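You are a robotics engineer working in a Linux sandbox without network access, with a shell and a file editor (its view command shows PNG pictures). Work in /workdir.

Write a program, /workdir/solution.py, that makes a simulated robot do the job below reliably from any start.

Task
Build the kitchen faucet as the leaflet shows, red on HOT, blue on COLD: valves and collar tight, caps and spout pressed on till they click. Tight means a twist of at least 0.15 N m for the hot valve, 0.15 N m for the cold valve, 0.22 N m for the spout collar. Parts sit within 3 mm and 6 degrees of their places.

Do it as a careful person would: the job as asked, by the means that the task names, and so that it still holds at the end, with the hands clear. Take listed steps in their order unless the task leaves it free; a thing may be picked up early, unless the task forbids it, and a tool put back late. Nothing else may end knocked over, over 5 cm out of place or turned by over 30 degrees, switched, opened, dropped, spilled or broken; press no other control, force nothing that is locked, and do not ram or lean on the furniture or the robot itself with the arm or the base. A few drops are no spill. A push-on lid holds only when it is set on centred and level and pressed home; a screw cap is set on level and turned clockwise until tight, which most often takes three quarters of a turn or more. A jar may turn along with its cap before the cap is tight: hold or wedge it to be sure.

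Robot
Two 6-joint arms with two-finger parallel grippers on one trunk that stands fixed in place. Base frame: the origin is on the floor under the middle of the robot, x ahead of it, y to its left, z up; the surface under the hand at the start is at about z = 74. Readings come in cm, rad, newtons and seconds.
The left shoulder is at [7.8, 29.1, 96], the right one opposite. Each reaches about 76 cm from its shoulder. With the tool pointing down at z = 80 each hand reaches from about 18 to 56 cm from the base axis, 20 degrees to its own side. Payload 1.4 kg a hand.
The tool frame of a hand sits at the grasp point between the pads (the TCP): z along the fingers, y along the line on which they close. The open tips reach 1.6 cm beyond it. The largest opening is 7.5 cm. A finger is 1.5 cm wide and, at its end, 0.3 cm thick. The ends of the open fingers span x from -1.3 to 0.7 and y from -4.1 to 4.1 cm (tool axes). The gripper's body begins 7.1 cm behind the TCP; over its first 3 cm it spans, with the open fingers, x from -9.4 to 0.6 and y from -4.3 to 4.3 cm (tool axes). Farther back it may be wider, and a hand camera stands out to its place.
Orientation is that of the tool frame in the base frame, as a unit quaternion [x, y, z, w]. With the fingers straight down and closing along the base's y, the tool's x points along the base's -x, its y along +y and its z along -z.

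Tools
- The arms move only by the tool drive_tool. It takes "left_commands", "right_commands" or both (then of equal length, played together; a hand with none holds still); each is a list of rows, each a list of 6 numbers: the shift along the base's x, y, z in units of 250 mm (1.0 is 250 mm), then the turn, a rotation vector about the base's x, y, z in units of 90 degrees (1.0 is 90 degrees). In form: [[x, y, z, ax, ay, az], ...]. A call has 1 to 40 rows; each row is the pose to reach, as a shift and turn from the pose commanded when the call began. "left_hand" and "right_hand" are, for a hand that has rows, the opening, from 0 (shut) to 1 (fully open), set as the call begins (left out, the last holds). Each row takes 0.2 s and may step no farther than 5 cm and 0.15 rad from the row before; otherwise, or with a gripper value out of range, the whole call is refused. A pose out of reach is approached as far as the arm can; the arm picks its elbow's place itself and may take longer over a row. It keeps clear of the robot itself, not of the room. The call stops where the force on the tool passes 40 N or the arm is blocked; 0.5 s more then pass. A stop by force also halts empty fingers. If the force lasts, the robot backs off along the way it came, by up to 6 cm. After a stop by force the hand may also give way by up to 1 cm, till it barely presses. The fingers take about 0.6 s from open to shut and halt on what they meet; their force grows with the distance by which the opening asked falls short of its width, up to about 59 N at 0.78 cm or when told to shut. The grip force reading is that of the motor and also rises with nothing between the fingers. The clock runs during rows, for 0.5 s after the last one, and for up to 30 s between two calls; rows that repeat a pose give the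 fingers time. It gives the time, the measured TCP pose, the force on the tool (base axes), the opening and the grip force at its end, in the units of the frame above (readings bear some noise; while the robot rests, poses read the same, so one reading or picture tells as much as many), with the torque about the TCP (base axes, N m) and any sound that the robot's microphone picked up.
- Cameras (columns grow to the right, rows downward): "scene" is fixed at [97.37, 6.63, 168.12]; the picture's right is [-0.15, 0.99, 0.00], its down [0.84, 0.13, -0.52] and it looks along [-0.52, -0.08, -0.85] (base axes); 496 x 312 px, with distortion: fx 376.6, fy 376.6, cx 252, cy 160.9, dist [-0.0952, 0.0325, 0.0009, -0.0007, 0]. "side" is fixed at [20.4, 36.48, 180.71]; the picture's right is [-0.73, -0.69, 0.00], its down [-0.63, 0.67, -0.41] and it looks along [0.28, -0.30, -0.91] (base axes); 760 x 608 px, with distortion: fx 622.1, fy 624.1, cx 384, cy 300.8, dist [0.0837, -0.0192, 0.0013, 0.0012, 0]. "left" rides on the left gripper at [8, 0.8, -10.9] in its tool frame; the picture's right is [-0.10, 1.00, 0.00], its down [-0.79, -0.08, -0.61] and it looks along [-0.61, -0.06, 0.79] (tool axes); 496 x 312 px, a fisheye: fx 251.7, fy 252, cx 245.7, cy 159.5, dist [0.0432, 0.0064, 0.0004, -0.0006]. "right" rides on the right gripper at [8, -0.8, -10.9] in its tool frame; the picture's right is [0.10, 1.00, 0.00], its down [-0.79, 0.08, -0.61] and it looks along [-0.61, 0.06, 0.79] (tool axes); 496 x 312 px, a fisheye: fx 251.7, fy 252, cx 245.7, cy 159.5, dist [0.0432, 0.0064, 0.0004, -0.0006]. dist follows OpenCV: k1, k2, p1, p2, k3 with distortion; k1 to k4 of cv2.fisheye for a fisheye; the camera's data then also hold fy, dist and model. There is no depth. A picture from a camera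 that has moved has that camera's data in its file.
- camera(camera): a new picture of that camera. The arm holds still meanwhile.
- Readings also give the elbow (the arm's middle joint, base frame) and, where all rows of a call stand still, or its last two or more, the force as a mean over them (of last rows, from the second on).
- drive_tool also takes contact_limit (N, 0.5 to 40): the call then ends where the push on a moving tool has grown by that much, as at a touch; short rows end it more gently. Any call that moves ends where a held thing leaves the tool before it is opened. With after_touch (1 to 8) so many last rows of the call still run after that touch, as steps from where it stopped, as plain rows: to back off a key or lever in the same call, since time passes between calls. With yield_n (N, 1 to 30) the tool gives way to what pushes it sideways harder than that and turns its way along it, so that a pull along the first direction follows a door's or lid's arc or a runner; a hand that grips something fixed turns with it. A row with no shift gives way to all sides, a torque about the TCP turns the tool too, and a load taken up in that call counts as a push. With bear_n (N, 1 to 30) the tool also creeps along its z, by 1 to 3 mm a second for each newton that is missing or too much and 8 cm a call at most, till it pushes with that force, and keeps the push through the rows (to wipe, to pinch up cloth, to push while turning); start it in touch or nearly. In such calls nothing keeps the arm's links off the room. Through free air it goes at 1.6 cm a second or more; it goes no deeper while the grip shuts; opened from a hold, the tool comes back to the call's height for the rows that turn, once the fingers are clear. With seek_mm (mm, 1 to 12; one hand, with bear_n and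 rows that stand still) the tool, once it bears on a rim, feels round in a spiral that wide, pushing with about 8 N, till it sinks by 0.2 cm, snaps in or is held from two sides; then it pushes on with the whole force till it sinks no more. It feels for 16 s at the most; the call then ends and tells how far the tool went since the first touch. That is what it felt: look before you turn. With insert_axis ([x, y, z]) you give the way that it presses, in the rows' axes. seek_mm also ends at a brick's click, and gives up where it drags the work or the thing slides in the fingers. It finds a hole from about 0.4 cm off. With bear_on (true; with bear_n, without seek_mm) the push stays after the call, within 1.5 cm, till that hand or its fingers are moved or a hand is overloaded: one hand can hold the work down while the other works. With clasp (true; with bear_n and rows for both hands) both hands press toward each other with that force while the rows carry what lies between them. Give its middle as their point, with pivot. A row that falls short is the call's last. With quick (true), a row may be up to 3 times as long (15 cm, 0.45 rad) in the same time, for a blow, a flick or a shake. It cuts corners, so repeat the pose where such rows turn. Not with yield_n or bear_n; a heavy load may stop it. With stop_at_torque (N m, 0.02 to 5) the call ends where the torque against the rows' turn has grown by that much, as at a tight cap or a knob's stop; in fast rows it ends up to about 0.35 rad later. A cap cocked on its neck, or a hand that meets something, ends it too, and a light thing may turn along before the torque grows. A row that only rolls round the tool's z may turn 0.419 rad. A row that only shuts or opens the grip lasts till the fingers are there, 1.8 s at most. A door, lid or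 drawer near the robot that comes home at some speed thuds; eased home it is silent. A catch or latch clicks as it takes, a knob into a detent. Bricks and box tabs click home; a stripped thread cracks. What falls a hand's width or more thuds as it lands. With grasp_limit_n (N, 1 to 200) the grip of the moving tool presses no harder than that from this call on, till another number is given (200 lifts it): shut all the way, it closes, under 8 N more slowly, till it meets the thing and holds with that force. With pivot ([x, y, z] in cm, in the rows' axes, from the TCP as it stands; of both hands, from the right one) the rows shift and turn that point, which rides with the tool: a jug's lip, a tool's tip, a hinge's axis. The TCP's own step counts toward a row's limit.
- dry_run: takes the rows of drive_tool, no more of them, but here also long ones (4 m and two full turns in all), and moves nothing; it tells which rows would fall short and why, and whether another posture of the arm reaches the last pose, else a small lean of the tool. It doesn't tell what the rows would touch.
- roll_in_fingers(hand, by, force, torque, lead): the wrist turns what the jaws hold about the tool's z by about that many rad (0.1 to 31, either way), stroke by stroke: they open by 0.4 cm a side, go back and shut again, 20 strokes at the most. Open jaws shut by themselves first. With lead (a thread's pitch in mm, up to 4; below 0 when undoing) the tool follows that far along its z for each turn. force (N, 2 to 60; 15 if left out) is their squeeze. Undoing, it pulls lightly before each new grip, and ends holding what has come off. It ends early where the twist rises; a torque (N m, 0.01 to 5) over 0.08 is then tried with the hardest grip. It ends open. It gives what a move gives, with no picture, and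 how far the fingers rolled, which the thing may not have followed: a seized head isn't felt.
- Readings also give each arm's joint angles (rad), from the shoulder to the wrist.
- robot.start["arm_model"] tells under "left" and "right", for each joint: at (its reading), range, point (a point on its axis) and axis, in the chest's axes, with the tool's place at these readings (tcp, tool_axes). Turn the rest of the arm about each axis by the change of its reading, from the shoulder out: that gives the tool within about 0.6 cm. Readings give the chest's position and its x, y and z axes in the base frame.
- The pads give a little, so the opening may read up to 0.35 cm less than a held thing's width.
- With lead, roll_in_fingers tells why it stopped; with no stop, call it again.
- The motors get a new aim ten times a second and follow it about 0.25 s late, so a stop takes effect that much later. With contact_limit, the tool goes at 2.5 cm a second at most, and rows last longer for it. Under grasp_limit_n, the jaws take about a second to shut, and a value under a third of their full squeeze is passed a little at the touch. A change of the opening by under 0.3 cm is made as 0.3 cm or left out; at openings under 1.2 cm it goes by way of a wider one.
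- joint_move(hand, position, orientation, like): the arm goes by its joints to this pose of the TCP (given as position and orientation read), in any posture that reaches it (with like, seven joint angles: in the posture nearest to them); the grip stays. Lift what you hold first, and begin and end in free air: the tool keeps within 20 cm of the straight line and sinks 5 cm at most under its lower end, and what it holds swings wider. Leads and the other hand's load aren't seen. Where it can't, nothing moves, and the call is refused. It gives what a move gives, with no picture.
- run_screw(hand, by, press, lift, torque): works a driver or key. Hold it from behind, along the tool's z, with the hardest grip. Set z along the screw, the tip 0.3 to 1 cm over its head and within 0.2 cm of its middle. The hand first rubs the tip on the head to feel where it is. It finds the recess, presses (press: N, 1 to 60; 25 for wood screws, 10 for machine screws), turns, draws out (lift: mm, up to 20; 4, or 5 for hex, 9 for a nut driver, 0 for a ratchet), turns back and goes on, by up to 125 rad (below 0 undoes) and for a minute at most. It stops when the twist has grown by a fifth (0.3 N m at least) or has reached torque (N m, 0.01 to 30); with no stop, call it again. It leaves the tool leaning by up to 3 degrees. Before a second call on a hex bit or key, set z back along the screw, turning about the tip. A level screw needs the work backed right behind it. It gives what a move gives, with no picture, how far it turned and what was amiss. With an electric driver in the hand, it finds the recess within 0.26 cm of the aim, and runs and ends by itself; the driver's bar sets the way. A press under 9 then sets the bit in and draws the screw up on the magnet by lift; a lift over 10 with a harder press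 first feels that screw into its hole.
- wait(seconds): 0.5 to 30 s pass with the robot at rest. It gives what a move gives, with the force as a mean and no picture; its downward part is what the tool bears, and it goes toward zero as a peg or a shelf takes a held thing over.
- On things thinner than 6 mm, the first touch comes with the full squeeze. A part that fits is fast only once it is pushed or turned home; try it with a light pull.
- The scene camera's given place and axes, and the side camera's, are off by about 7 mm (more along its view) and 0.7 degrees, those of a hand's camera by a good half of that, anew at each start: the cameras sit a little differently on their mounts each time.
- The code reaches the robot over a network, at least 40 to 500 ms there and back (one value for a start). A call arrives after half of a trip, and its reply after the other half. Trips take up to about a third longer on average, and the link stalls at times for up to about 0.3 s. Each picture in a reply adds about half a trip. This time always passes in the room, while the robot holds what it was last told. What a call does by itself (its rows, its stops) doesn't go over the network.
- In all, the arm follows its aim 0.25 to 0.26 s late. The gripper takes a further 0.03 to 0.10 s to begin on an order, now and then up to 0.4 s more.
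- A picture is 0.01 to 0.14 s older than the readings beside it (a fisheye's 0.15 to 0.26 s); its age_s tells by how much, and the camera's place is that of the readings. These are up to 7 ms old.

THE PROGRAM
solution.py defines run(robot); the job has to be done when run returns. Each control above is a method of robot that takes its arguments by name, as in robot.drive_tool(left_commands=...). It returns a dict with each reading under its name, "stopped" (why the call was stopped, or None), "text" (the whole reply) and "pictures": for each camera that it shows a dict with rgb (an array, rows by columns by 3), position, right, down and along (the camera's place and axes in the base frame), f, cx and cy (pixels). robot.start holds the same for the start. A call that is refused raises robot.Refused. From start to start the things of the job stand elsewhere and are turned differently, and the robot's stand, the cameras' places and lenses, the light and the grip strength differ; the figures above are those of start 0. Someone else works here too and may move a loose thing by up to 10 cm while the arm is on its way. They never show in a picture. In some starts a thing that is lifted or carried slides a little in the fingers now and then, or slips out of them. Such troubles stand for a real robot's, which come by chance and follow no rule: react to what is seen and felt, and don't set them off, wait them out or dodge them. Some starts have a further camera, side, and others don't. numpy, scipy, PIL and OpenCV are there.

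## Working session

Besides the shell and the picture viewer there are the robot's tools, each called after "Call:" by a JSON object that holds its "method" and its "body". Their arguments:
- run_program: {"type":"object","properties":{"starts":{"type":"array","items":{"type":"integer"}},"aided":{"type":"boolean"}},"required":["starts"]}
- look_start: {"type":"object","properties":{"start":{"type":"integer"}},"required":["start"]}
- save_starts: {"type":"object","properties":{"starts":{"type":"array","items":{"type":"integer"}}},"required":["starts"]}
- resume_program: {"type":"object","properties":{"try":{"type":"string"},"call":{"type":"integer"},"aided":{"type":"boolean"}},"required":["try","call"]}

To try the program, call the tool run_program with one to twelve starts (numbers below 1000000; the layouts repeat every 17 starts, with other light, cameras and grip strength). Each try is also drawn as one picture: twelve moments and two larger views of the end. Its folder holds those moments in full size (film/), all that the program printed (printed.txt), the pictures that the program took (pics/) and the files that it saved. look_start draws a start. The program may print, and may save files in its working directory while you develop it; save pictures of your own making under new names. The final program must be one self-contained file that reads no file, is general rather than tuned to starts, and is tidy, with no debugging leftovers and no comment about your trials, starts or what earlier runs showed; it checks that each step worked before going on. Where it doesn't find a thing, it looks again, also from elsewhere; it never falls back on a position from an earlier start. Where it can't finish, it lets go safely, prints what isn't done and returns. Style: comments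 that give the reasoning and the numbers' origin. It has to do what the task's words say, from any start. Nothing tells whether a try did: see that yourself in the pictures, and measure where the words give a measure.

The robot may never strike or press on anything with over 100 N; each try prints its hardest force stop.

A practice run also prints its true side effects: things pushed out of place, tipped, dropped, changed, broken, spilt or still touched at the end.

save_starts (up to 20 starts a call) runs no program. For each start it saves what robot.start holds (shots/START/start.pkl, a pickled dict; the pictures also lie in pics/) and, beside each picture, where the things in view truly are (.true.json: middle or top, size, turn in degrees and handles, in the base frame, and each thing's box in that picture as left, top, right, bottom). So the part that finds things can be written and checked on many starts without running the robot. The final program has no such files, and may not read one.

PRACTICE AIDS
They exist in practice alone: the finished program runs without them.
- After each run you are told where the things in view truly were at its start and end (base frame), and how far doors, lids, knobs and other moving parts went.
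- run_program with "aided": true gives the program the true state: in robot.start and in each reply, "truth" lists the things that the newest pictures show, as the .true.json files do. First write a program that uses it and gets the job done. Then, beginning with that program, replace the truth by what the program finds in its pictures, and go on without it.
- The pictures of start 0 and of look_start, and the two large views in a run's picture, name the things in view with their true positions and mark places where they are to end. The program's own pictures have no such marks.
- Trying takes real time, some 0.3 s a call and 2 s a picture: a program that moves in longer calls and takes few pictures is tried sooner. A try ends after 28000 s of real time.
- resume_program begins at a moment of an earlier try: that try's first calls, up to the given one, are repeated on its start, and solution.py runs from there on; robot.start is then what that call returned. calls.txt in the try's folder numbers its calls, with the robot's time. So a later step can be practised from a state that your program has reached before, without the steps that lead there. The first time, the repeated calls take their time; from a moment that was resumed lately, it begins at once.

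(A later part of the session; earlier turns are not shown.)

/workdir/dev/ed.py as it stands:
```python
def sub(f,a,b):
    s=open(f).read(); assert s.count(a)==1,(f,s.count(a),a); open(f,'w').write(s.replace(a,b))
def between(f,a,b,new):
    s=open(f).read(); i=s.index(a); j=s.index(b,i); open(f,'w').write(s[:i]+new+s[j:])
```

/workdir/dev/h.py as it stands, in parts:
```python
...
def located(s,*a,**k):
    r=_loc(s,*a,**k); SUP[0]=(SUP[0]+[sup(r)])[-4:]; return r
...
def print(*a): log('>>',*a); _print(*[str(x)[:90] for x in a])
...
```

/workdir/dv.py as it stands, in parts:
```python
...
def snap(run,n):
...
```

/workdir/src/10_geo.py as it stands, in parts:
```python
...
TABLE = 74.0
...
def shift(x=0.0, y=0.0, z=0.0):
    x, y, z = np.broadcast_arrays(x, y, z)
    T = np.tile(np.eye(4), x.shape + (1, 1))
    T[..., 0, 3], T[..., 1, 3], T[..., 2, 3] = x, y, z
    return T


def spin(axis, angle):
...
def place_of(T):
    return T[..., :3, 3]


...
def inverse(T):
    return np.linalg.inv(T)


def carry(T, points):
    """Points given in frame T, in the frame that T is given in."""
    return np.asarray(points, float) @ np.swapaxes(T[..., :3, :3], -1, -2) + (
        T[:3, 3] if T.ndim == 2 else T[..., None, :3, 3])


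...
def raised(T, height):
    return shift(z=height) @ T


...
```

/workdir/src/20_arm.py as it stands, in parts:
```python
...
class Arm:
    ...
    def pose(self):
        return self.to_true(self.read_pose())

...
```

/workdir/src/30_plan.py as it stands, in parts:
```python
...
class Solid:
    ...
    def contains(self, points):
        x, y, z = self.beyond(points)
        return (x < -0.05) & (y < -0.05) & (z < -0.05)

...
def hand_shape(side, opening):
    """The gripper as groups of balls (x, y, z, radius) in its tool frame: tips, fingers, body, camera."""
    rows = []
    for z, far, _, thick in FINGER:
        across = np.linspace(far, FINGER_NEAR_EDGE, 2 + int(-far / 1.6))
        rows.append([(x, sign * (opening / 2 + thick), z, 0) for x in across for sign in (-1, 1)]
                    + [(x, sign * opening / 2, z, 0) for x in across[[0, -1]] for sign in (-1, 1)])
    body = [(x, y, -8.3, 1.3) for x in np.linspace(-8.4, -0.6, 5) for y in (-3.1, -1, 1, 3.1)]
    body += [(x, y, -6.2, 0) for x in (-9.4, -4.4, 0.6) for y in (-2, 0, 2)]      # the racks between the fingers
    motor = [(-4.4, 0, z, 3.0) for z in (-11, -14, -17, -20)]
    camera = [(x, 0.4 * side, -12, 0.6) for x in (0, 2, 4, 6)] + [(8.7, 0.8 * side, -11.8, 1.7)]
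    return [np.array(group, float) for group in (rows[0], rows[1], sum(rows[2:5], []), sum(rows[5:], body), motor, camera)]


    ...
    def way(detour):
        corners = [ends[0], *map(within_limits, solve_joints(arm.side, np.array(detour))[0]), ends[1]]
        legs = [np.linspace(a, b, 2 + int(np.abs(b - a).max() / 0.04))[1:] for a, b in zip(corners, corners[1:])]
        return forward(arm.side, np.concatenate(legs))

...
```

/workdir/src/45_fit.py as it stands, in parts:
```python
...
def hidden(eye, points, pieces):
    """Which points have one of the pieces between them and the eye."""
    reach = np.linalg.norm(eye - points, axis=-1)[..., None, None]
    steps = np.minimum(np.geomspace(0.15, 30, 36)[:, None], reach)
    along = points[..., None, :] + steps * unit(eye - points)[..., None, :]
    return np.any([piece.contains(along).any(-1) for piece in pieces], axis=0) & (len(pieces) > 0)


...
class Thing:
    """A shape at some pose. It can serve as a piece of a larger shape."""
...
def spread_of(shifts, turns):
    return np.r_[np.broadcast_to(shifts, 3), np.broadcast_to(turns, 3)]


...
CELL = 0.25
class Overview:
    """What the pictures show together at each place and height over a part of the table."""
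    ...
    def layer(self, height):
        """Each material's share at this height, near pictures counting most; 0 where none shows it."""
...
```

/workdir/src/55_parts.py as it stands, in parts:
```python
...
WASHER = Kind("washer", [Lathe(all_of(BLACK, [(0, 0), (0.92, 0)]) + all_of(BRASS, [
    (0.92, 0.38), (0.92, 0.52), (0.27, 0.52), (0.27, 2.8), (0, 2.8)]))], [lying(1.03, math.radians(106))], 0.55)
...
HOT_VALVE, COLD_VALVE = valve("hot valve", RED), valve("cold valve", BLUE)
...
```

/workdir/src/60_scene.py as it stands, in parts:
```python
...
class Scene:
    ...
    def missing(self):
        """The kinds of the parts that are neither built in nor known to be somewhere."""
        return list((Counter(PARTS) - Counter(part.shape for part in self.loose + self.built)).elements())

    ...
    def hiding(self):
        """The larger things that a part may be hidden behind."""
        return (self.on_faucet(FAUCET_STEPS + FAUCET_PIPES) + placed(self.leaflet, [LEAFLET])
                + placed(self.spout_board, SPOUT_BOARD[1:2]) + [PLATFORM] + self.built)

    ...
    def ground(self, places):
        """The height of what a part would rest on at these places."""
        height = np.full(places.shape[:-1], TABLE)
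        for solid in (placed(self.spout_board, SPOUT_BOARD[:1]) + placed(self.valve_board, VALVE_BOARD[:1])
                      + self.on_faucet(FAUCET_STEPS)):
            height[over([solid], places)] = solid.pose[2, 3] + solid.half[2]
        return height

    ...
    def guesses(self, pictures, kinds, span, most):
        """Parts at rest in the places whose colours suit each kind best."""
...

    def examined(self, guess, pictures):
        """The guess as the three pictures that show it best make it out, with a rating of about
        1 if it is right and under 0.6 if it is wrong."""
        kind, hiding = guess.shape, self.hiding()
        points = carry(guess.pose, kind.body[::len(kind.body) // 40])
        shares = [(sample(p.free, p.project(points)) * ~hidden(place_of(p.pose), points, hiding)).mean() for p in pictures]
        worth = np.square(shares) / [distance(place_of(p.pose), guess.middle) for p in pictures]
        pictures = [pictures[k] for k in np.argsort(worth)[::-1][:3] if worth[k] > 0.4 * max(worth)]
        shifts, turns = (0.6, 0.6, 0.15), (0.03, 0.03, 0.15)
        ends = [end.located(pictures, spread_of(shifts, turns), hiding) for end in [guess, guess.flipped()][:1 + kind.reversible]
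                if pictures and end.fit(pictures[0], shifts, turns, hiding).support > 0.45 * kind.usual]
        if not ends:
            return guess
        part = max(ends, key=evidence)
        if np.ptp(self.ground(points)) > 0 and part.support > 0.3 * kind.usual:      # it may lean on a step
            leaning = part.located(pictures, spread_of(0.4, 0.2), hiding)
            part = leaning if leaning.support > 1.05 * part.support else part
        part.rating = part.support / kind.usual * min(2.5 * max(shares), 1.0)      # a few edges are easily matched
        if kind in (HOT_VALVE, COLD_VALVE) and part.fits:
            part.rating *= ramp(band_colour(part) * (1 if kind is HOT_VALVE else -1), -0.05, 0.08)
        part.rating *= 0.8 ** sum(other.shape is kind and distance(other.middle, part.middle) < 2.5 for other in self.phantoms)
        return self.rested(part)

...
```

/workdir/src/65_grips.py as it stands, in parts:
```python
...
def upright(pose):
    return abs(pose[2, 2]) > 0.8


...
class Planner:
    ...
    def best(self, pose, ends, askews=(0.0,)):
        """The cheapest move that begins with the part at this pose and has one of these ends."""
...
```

View /workdir/v/s.png

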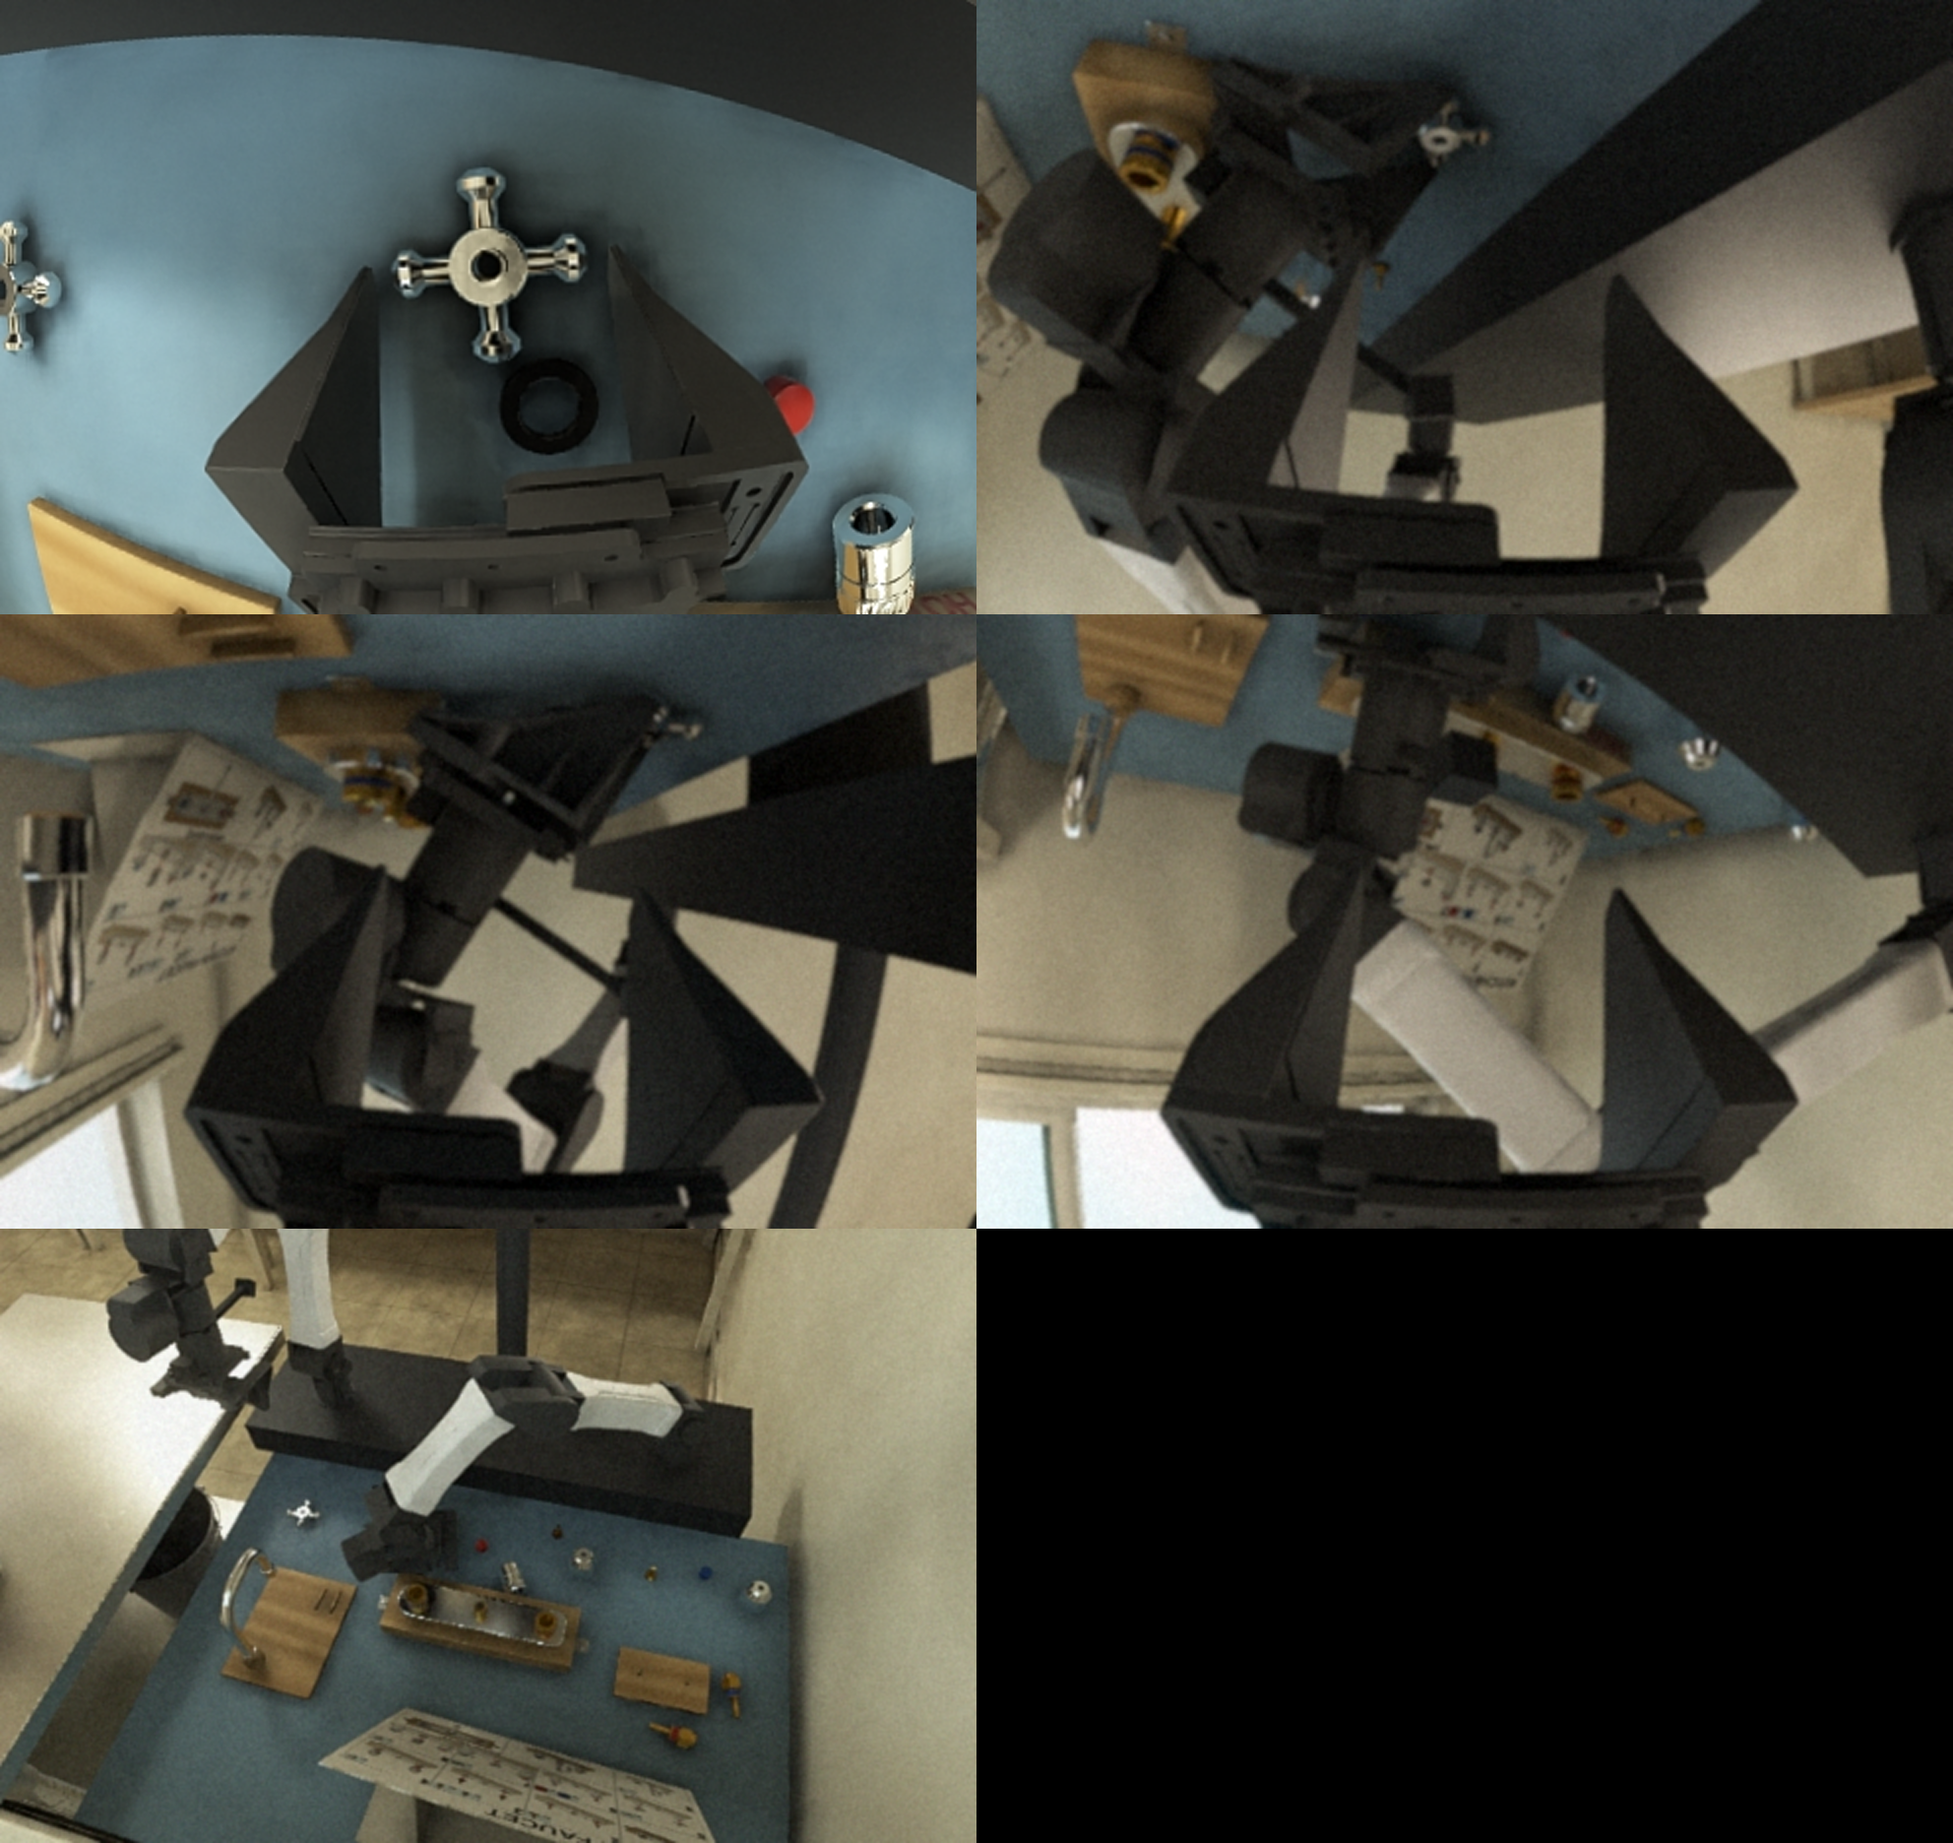

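```bash
cd /workdir; python3 - <<'E'
exec(open('dev/ed.py').read())
sub('src/30_plan.py','''    body += [(x, y, -6.2, 0) for x in (-9.4, -4.4, 0.6) for y in (-2, 0, 2)]      # the racks between the fingers
''','''    body += [(x, y * opening, -5.3, 0) for x in (-10, 0.6) for y in (-0.25, 0, 0.25)]      # the racks between the fingers
''')
E
cat > dev/t20.py <<'E'
from dv import *
def case(run,ns):
    P=[snap(run,n) for n in ns]; return P[-1].S,P,P[-1].G
CASES=[('032_start81',range(110,119),HOT_VALVE,(56.5,-9.8,79.7)),('032_start82',range(69,77),HOT_VALVE,(45.4,3.5,80.1)),('032_start75',range(57,65),WASHER,(42.6,-14.3,81.6))]
E
python3 - <<'E'
exec(open('dev/t20.py').read())
for run,ns,kind,c in CASES:
    S,P,G=case(run,ns); c=carry(G,c); print(run,[p.tag for p in P],c, [k.name for k in S.missing()])
    span=c[:2]-17,c[:2]+17
    for g in S.guesses(P,[kind],span,6):
        e=S.examined(g,P); print('   ',g.middle-c,upright(g.pose),'->',e.middle-c,round(e.rating,2))
E
```

```text
032_start81 ['search', 'search', 'search', 'search', 'search', 'search', 'search', 'search', 'search'] [56.52 -9.54 79.7 ] ['hot valve']
    [1.   0.75 0.65] True -> [1.   0.75 0.65] 0.0
    [-1.75  0.25  2.  ] True -> [-1.75  0.25  2.  ] 0.0
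    [-4.    3.75  2.  ] True -> [-4.    3.75  2.  ] 0.0
    [ 2.75  4.75 -2.4 ] True -> [ 2.75  4.75 -2.4 ] 0.0
    [ 1.    0.25 -1.35] False -> [ 1.45  0.09 -1.31] 0.32
    [-3.25 -0.25  0.  ] False -> [-3.25 -0.25  0.  ] 0.0
    [-2.    5.75  0.  ] False -> [-2.    5.75  0.  ] 0.0
    [-3.   12.75  0.  ] False -> [-3.   12.75  0.  ] 0.0
    [-1.  15.5  0. ] False -> [-1.  15.5  0. ] 0.0
    [-1.  -4.5  0. ] False -> [-1.  -4.5  0. ] 0.0
032_start82 ['search', 'search', 'search', 'search', 'search', 'search', 'search', 'search'] [45.82  5.45 80.1 ] ['hot valve']
    [0.25 1.25 1.6 ] True -> [0.25 1.25 1.6 ] 0.0
    [2.   4.5  0.25] True -> [2.   4.5  0.25] 0.0
    [-2.5  -4.75  1.6 ] True -> [-2.5  -4.75  1.6 ] 0.0
    [ 0.5 12.  -2.8] True -> [ 0.5 12.  -2.8] 0.0
    [ 2.    2.5  -1.75] False -> [ 2.    2.5  -1.75] 0.0
    [-1.5 -6.  -0.4] False -> [-1.5 -6.  -0.4] 0.0
    [-2.   9.  -0.4] False -> [-2.   9.  -0.4] 0.0
    [ -0.5  -11.75  -0.4 ] False -> [ -0.5  -11.75  -0.4 ] 0.0
032_start75 ['inspect', 'inspect', 'take', 'search', 'search', 'search', 'search', 'search'] [ 42.97 -15.23  81.6 ] ['washer']
    [ 8.    0.75 -6.2 ] True -> [ 8.    0.75 -6.2 ] 0.0
    [-10.75  11.5   -6.2 ] True -> [-10.75  11.5   -6.2 ] 0.0
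    [ 0.    8.25 -1.8 ] True -> [ 0.    8.25 -1.8 ] 0.0
    [ 8.5 -2.5 -6.2] True -> [ 8.5 -2.5 -6.2] 0.0
    [ 6.75  0.25 -6.96] False -> [ 6.41  0.35 -6.97] 0.52
    [-11.     9.5   -6.96] False -> [-10.37   9.03  -6.92] 0.22
    [ 7.5  -3.75 -6.96] False -> [ 7.5  -3.75 -6.96] 0.0
    [-12.25  12.75  -6.96] False -> [-12.25  12.75  -6.96] 0.0
    [ 3.   -0.75 -2.56] False -> [ 3.   -0.75 -2.56] 0.0
    [-0.25  8.75 -2.56] False -> [-0.24  8.31 -2.58] 0.19
```

```bash
cd /workdir; cat src/40_see.py; sed -n 1,94p src/45_fit.py
```

```text
# ------------------------------------------------------------------ pictures

CAMERA_PITCH = math.radians(37.6)    # the hand cameras look this far off the fingers' direction
TOP, WOOD, BRASS, RED, BLUE, BLACK, PALE = range(7)     # materials; PALE is chrome, paper or wall


def ramp(x, low, high):
    return np.clip((x - low) / (high - low), 0, 1)


def sample(image, pixels):
    """The image's values at these pixels; 0 outside of it. Bytes stand for shares from 0 to 1."""
    shape = pixels.shape[:-1] + image.shape[2:]
    if not pixels.size:
        return np.zeros(shape, np.float32)
    grid = pixels.astype(np.float32).reshape(-1, pixels.shape[-2], 2)
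    values = cv2.remap(image, grid[..., 0], grid[..., 1], cv2.INTER_LINEAR).reshape(shape)
    return values / np.float32(255) if image.dtype == np.uint8 else values


class Picture:
    """A picture of a hand camera, with where that camera was."""

    def __init__(self, arm, data):
        self.arm, self.opening, self.read_tool = arm, arm.width, arm.read_pose()
        self.rgb = np.asarray(data["rgb"])
        self.focal, self.middle = np.array([data["f"], data["fy"]]), np.array([data["cx"], data["cy"]])
        self.lens = np.asarray(data["dist"], float)
        self.reckon()

    @property
    def smooth(self):
        return cv2.GaussianBlur(self.rgb.astype(np.float32), (0, 0), 0.6)

    def reckon(self):
        """Work out the camera's pose from the arm's readings; play is how good that is (cm)."""
        self.put(self.arm.to_true(self.read_tool) @ self.arm.mount, 0.12)
        self.free, self.plain = self.hand_masks()

    def put(self, pose, play):
        self.pose, self.play, self.tool = pose, play, pose @ inverse(self.arm.mount)
        self.own_hand = [Fingers(self.opening, self.tool)]

    def project(self, points):
        """Pixels of points, by OpenCV's fisheye model."""
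        local = (points - place_of(self.pose)) @ self.pose[:3, :3]
        off_axis = np.hypot(local[..., 0], local[..., 1]) + 1e-9
        angle = np.arctan2(off_axis, local[..., 2])
        bent = angle * np.polyval(np.r_[self.lens[::-1], 1.0], np.minimum(angle, 1.4) ** 2)
        return self.middle + self.focal * local[..., :2] * (bent / off_axis)[..., None]

    def hand_masks(self):
        """Two masks: 0 where the hand's own fingers and body are, and 0 where their edges are."""
        free, plain = np.full((2,) + self.rgb.shape[:2], 255, np.uint8)
        body = [(FINGER_NEAR_EDGE, y, -6.0) for y in np.linspace(-6.5, 6.5, 8)] + [(-9, 14, -9), (-9, -14, -9)]
        outlines = [np.round(self.project(carry(self.tool, piece))).astype(np.int32)
                    for piece in [body] + Fingers(self.opening).outlines]
        for outline in outlines:
            cv2.fillPoly(free, [outline], 0.0)
        cv2.polylines(cv2.fillPoly(plain, outlines[:1], 0.0), outlines, False, 0.0)
        return [cv2.erode(mask, np.ones((size, size)), borderValue=0) for mask, size in ((free, 5), (plain, 3))]

    def materials(self):
        """How much each pixel looks like each material.

        Ratios of the colour channels don't change in shadows, and taken against those of the
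        blue table they don't change with the camera's colour cast either."""
        logs = np.log(self.smooth + 4)
        warm = logs[..., 0] - logs[..., 2]
        green = logs[..., 1] - (logs[..., 0] + logs[..., 2]) / 2
        light = logs.mean(2)
        seen = self.free > 0
        table = seen & (warm < np.percentile(warm[seen], 3) + 0.15)
        warm, green, light = (c - np.median(c[table]) for c in (warm, green, light))
        coloured = ramp(warm, 0.5, 0.9)
        brass = ramp(green, 0.1, 0.25) * coloured
        red = ramp(-green, 0.2, 0.45) * ramp(warm, 0.3, 0.7)
        blue = ramp(-warm, 0.25, 0.55)
        black = ramp(-light, 0.6, 1.1) * (1 - np.maximum(coloured, blue))
        top = (1 - ramp(np.abs(warm), 0.1, 0.25)) * (1 - black) * (1 - ramp(light, 0.35, 0.6))
        wood = coloured * (1 - np.maximum(brass, red))
        pale = ramp(1 - top - black - blue - cv2.dilate(coloured, np.ones((3, 3))), 0, 1) * ramp(light, -0.5, -0.1)
        return (255 * np.dstack([top, wood, brass, red, blue, black, pale])).astype(np.uint8)


def viewpoint(arm, target, azimuth, slant, away):
    """Tool poses whose camera sees target from that side, slant off the vertical and away cm off.

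    The target comes into the picture's upper part, which the fingers leave free."""
    tool = pointing(azimuth, slant - CAMERA_PITCH + 0.38)
    camera = target - away * pointing(azimuth, slant)[..., :3, 2]
    return shift(*np.moveaxis(camera - place_of(tool @ arm.mount), -1, 0)) @ tool


# ------------------------------------------------------------------ fitting shapes to pictures

BORE, MIRROR = 7, 8      # two more: the dark inside of a hole, and chrome that shows the table when upright
# Typical colours, of which only the differences count. An edge of chrome may go either way.
TINTS = np.array([[85, 105, 112], [150, 115, 65], [170, 125, 30], [150, 30, 35], [30, 50, 130],
                  [25, 25, 25]], float)


def contrast(inner, outer):
    """The colour step to expect across an edge, as a unit vector; zero if any will do."""
    if BORE in (inner, outer) or BLACK in (inner, outer):
        return np.full(3, (outer in (BORE, BLACK)) - float(inner in (BORE, BLACK))) / math.sqrt(3)
    if max(inner, outer) >= PALE:
        return np.zeros(3)
    step = TINTS[inner] - TINTS[outer]
    return unit(step - step.mean())


def edge_rows(points, along, outward, cue):
    return np.hstack(np.broadcast_arrays(points, along, outward, cue))


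def carried_edges(pose, rows):
    return np.c_[carry(pose, rows[:, :3]), rows[:, 3:6] @ pose[:3, :3].T, rows[:, 6:9] @ pose[:3, :3].T, rows[:, 9:]]


class Lathe:
    """A piece that is round about its z. Its outline runs from the foot outward, up and inward;
    each corner (radius, height, material) names the material up to the next. The first and
    the last corner make no rim."""

    def __init__(self, outline, pose=np.eye(4)):
        self.pose, self.back = pose, inverse(pose)
        self.corners, self.materials = np.array([c[:2] for c in outline], float), [c[2] for c in outline[:-1]]
        steps = np.diff(self.corners, axis=0)
        self.normals = unit(np.c_[steps[:, 1], -steps[:, 0]])
        self.low = self.corners[:, 1].min() - 0.1
        closed = np.r_[self.corners, [(self.corners[:, 0].min(), z) for z in self.corners[[-1, 0], 1]]]
        cells = np.round((closed - [0, self.low]) / 0.04).astype(np.int32)
        section = np.zeros(cells.max(0)[::-1] + 3, np.uint8)
        self.section = cv2.erode(cv2.fillPoly(section, [cells], 1), np.ones((3, 3))) > 0

    def contains(self, points):
        local = carry(self.back, points)
        row = np.clip((local[..., 2] - self.low) / 0.04 + 0.5, 0, self.section.shape[0] - 1)
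        column = np.minimum(np.hypot(local[..., 0], local[..., 1]) / 0.04 + 0.5, self.section.shape[1] - 1)
        return self.section[row.astype(int), column.astype(int)]

    def material_at(self, points):
        """The material of the outline's outermost band at each point's height."""
        height = carry(self.back, points)[:, 2:]
        (r, low), high = self.corners[:-1].T, self.corners[1:, 1]
        return np.array(self.materials)[(r * (height >= low) * (height < high)).argmax(1)]

    def edges(self, eye, spacing):
        """Rows of point, direction, outward side and colour step, for the edges that face the eye."""
        eye = carry(self.back, eye)
        rows = [np.zeros((0, 12))]
        for k, (r, z) in enumerate(self.corners[:-1]):
            normal, material = self.normals[k], self.materials[k]
            # The two lines along which the band after this corner is seen edge-on.
            cosine = (r - normal[1] * (eye[2] - z) / (normal[0] + 1e-9)) / (math.hypot(*eye[:2]) + 1e-9)
            if normal[0] > 0.05 and abs(cosine) < 0.98 and material != BORE:
                dr, dz = self.corners[k + 1] - self.corners[k]
                count = round(math.hypot(dr, dz) / spacing)
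                share = (np.arange(count)[:, None] + 0.5) / max(count, 1)
                for angle in heading(eye) + math.acos(cosine) * np.array([-1, 1]):
                    out = np.array([math.cos(angle), math.sin(angle), 0])
                    rows.append(edge_rows((r + share * dr) * out + (z + share * dz) * UP, dr * out + dz * UP,
                                          normal[0] * out + normal[1] * UP, contrast(material, TOP)))
            if k > 0 and r > 0:
                angle = np.linspace(0, 2 * math.pi, max(6, round(2 * math.pi * r / spacing)), endpoint=False)
                out = np.c_[np.cos(angle), np.sin(angle), 0 * angle]
                points, along = r * out + z * UP, np.cross(UP, out)
                before, after = (n[0] * out + n[1] * UP for n in self.normals[k - 1:k + 1])
                below, above = (((eye - points) * n).sum(1) > 0 for n in (before, after))
                earlier = self.materials[k - 1]
                behind = BORE if BORE in (earlier, material) else TOP
                onward = np.cross(after, along)
                for seen, outward, cue in ((below & above, onward, contrast(earlier, material)),
                                           (below & ~above, after, contrast(earlier, behind)),
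                                           (above & ~below, before, contrast(material, behind))):
                    rows.append(edge_rows(points, along, outward, cue)[seen])
        return carried_edges(self.pose, np.concatenate(rows))


class Prism:
    """An upright piece with flat sides; its corners are given anticlockwise."""

    def __init__(self, corners, low, high, material):
        self.corners, self.low, self.high, self.material = np.c_[corners, np.zeros(len(corners))], low, high, material
        self.sides = np.roll(self.corners, -1, 0) - self.corners
```

```bash
cd /workdir; sed -n 1,75p src/10_geo.py; cat dev/t6.py | head -40
```

```text
import contextlib
import copy
import functools
import itertools
import math
from collections import Counter

import cv2
import numpy as np
from scipy import ndimage
from scipy.optimize import least_squares
from scipy.spatial.transform import Rotation

TABLE = 74.0
UP = np.array([0.0, 0.0, 1.0])
X, Y, Z = 0, 1, 2


# ------------------------------------------------------------------ poses
# A pose is a 4 x 4 matrix. Most helpers also take stacks of them.

def unit(v):
    v = np.asarray(v, float)
    return v / (np.linalg.norm(v, axis=-1, keepdims=True) + 1e-12)


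def beyond(v, slack):
    """The vector, shortened by slack."""
    return unit(v) * max(np.linalg.norm(v) - slack, 0.0)


def shift(x=0.0, y=0.0, z=0.0):
    x, y, z = np.broadcast_arrays(x, y, z)
    T = np.tile(np.eye(4), x.shape + (1, 1))
    T[..., 0, 3], T[..., 1, 3], T[..., 2, 3] = x, y, z
    return T


def spin(axis, angle):
    angle = np.asarray(angle, float)
    T = np.tile(np.eye(4), angle.shape + (1, 1))
    i, j = (axis + 1) % 3, (axis + 2) % 3
    T[..., i, i] = T[..., j, j] = np.cos(angle)
    T[..., j, i], T[..., i, j] = np.sin(angle), -np.sin(angle)
    return T


def frame(position, rotvec=(0.0, 0.0, 0.0)):
    T = shift(*position)
    T[:3, :3] = cv2.Rodrigues(np.array(rotvec, float))[0]
    return T


def place_of(T):
    return T[..., :3, 3]


def rotvec_between(A, B):
    """The turn, about the base's axes, that takes pose A to pose B."""
    return Rotation.from_matrix(B[..., :3, :3] @ np.swapaxes(A[..., :3, :3], -1, -2)).as_rotvec()


def angle_between(A, B):
    return np.arccos(np.clip(((A[..., :3, :3] * B[..., :3, :3]).sum((-1, -2)) - 1) / 2, -1, 1))


def inverse(T):
    return np.linalg.inv(T)


def carry(T, points):
    """Points given in frame T, in the frame that T is given in."""
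    return np.asarray(points, float) @ np.swapaxes(T[..., :3, :3], -1, -2) + (
        T[:3, 3] if T.ndim == 2 else T[..., None, :3, 3])

from dv import *
FXY=pickle.load(open('v/ref.pkl','rb'))[0]
for i in eval(sys.argv[1]):
    A,P=load(f'018_start{i}'); P=[p for p in P if p.tag!='narrow']; TT=truths(P); t0=time.time(); S,mis=calib(A,P); t1=time.time()
    S.find_fixtures(P); S.find_parts(P,S.table_span()); L=S.loose; t2=time.time()
    def report():
        G=shift(*FXY[i])@inverse(S.faucet.pose); line=''
        for t in TT:
            if t['name'] not in KN: continue
            c=[q for q in L if q.shape is KN[t['name']]]; q=min(c,key=lambda q:distance(carry(G,q.middle),t['centre'])) if c else None
            d=distance(carry(G,q.middle),t['centre']) if q else 99; dt=np.degrees(math.acos(np.clip(q.pose[2,2],-1,1)))-t['tilt'] if q else 0
            line+=f"{KN[t['name']].name[:6]} "+(f"{q.rating:.2f}/{d:.1f}"+(f'/T{dt:.0f}' if abs(dt)>6 else '') if d<2 else 'MISSING')+' '
        print('  ',line,len(L))
    print(i,len(mis),np.median(mis).round(1),'t',round(t1-t0),round(t2-t1)); report()
```

```bash
cd /workdir; python3 - <<'E'
exec(open('dev/ed.py').read())
sub('src/60_scene.py','''    def examined(self, guess, pictures):''','''    def strays(self, pictures, kinds, most):
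        """Parts that lie on the faucet or lean against it in any way. Random poses are dropped onto
        it, and those whose colours suit the pictures are shaken till they suit them best."""
        whole, dice = self.whole(), np.random.default_rng(0)
        low, high = carry(self.faucet.pose, [(-12, -22, TABLE), (12, 22, TABLE + 16)])
        view = Overview(pictures, low[:2], high[:2], trust=lambda eye, points: ~hidden(eye, points, [whole]))
        room = np.stack(np.meshgrid(*map(np.arange, low, high, [CELL] * 3), indexing="ij"), -1)
        shares = np.stack([view.layer(height) for height in room[0, 0, :, 2]], 2) ** 2
        filled = whole.contains(room) | (room[..., 2] <= self.ground(view.grid)[..., None])
        fall = room[..., 2] - np.maximum.accumulate(room[..., 2] * filled, 2)

        def cells(poses, rows):
            return tuple(np.clip(np.round((carry(poses, rows[:, :3]) - low) / CELL).astype(int), 0, np.array(fall.shape) - 1).T)

        def shaken(poses, rows, way, lean, yaw):
            own, (dx, dy, dz, ax, ay, az) = rows[rows[:, 4] > 0], dice.uniform(-1, 1, (6, len(poses)))
            pivots = shift(*carry(poses, [own[:, :3].mean(0)])[:, 0].T)
            poses = shift(way * dx, way * dy, way * dz) @ pivots @ spin(Z, yaw * az) @ spin(X, lean * ax) @ spin(Y, lean * ay) @ inverse(pivots) @ poses
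            poses = raised(poses, CELL - fall[cells(poses, own)].min(0))
            colours = np.sign(rows[:, 4]) @ shares[cells(poses, rows) + (rows[:, 3:4].astype(int),)]
            return poses, colours / len(own) - 3 * filled[cells(poses, own)].mean(0)

        strays = []
        for kind in dict.fromkeys(kinds):
            for rest, pattern in kind.patterns:
                rows = dice.choice(pattern, 120, p=np.abs(pattern[:, 4]) / np.abs(pattern[:, 4]).sum())
                poses, scores = shaken(self.faucet.pose @ shift(*dice.uniform((-8, -18, 78), (8, 18, 88), (60000, 3)).T), rows, 0, 0.7, math.pi)
                for count in np.geomspace(15000, 200, 30).astype(int):
                    kept = np.argsort(-scores)[:count]
                    tried, new = shaken(poses[kept], rows, 0.5, 0.2, 0.3)
                    poses, scores = np.where((new > scores[kept])[:, None, None], tried, poses[kept]), np.maximum(new, scores[kept])
                for _ in range(most):
                    if scores.max() > 0.05:
                        strays.append(Thing(kind, poses[scores.argmax()] @ rest)); strays[-1].score = scores.max()
                        scores[np.linalg.norm(place_of(poses) - place_of(poses[scores.argmax()]), axis=1) < 1.5] = 0
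        return strays

    def examined(self, guess, pictures):''')
E
python3 - <<'E'
exec(open('dev/t20.py').read())
ims=[]
for run,ns,kind,c in CASES:
    S,P,G=case(run,ns); P=[p for p in P if p.tag=='search']; c=carry(G,c); t=time.time(); L=S.strays(P,[kind],4); print(run,time.time()-t)
    for g in L:
        w=g.located(P[:4],spread_of(.4,.2),S.hiding()); e=S.examined(w,P); print('   ',g.middle-c,round(np.degrees(np.arccos(g.pose[2,2]))),round(g.score,2),'->',e.middle-c,round(np.degrees(np.arccos(e.pose[2,2]))),round(e.rating,2),[round(f.support,2) for f in e.fits])
E
```

```text
032_start81 8.42389178276062
    [-2.42 -0.19  1.77] 25 0.54 -> [-2.33 -0.22  1.71] 24 0.0 [np.float64(0.16), np.float64(0.18), np.float64(0.15), np.float64(0.18)]
    [0.02 0.04 1.13] 58 0.5 -> [0.05 0.05 0.21] 90 0.84 [np.float64(0.45), np.float64(0.37), np.float64(0.45)]
    [ 0.09 -0.09  0.14] 79 0.49 -> [0.06 0.03 0.16] 90 0.86 [np.float64(0.45), np.float64(0.39), np.float64(0.47)]
    [0.15 0.2  0.15] 86 0.46 -> [0.07 0.05 0.15] 90 0.84 [np.float64(0.44), np.float64(0.38), np.float64(0.46)]
    [-0.35  0.22 -0.65] 126 0.44 -> [-0.02  0.49 -0.12] 94 0.71 [np.float64(0.45), np.float64(0.39), np.float64(0.19)]
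    [-2.17  0.22  2.13] 7 0.43 -> [-2.18 -0.11  2.1 ] 5 0.0 [np.float64(0.18), np.float64(0.13), np.float64(0.12), np.float64(0.26)]
032_start82 7.740510940551758
    [ -2.67 -14.21   2.25] 36 0.44 -> [ -3.2  -14.3    2.63] 39 0.0 [np.float64(0.07), np.float64(0.2), np.float64(0.21), np.float64(0.23)]
    [-1.79  6.48  2.51] 10 0.38 -> [-1.57  6.11  1.79] 13 0.0 [np.float64(0.21), np.float64(0.1), np.float64(0.1), np.float64(0.1)]
    [  0.   -14.86   1.66] 63 0.36 -> [  0.33 -14.84   1.62] 64 0.0 [np.float64(0.28), np.float64(0.06), np.float64(0.05), np.float64(0.1)]
    [-0.24  0.97  1.2 ] 37 0.35 -> [-0.34  0.86  1.64] 34 0.0 [np.float64(0.15), np.float64(0.17), np.float64(0.18), np.float64(0.17)]
    [ -3.39 -13.4    1.18] 87 0.36 -> [ -3.39 -13.33   1.  ] 75 0.0 [np.float64(0.04), np.float64(0.18), np.float64(0.21), np.float64(0.18)]
    [ -3.21 -15.     1.27] 85 0.36 -> [ -3.26 -14.88   1.19] 79 0.0 [np.float64(0.05), np.float64(0.23), np.float64(0.17), np.float64(0.15)]
    [ -1.79 -11.83   1.23] 87 0.35 -> [ -1.84 -12.01   1.34] 99 0.0 [np.float64(0.02), np.float64(0.11), np.float64(0.12), np.float64(0.12)]
    [ -0.88 -15.55   0.85] 94 0.35 -> [ -0.75 -15.73   0.5 ] 83 0.0 [np.float64(0.26), np.float64(0.08), np.float64(0.13), np.float64(0.12)]
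032_start75 6.866534948348999
    [ 0.43 17.64  0.09] 38 0.46 -> [ 0.62 18.07  0.47] 42 0.64 [np.float64(0.44), np.float64(0.32), np.float64(0.33)]
    [-0.28 -0.92  0.23] 42 0.45 -> [ 0.6  -1.26  0.57] 43 0.37 [np.float64(0.31), np.float64(0.14), np.float64(0.17)]
    [-0.08 28.69 -5.97] 37 0.45 -> [ 0.01 28.71 -6.08] 35 0.0 [np.float64(0.16), np.float64(0.19), np.float64(0.07), np.float64(0.15)]
    [ 0.18  8.1  -1.02] 130 0.41 -> [ 0.07  8.19 -1.03] 142 0.0 [np.float64(0.16), np.float64(0.12), np.float64(0.22), np.float64(0.22)]
    [-0.36 -0.93 -0.17] 135 0.41 -> [-0.52 -0.86 -0.38] 131 0.34 [np.float64(0.27), np.float64(0.15), np.float64(0.16)]
    [ 0.36 18.38 -0.6 ] 110 0.4 -> [ 0.04 18.45 -0.48] 107 0.0 [np.float64(0.15), np.float64(0.0), np.float64(0.06), np.float64(0.08)]
    [ 0.48 -0.78 -1.35] 138 0.37 -> [ 0.21 -0.57 -1.29] 134 0.45 [np.float64(0.3), np.float64(0.22), np.float64(0.23)]
```

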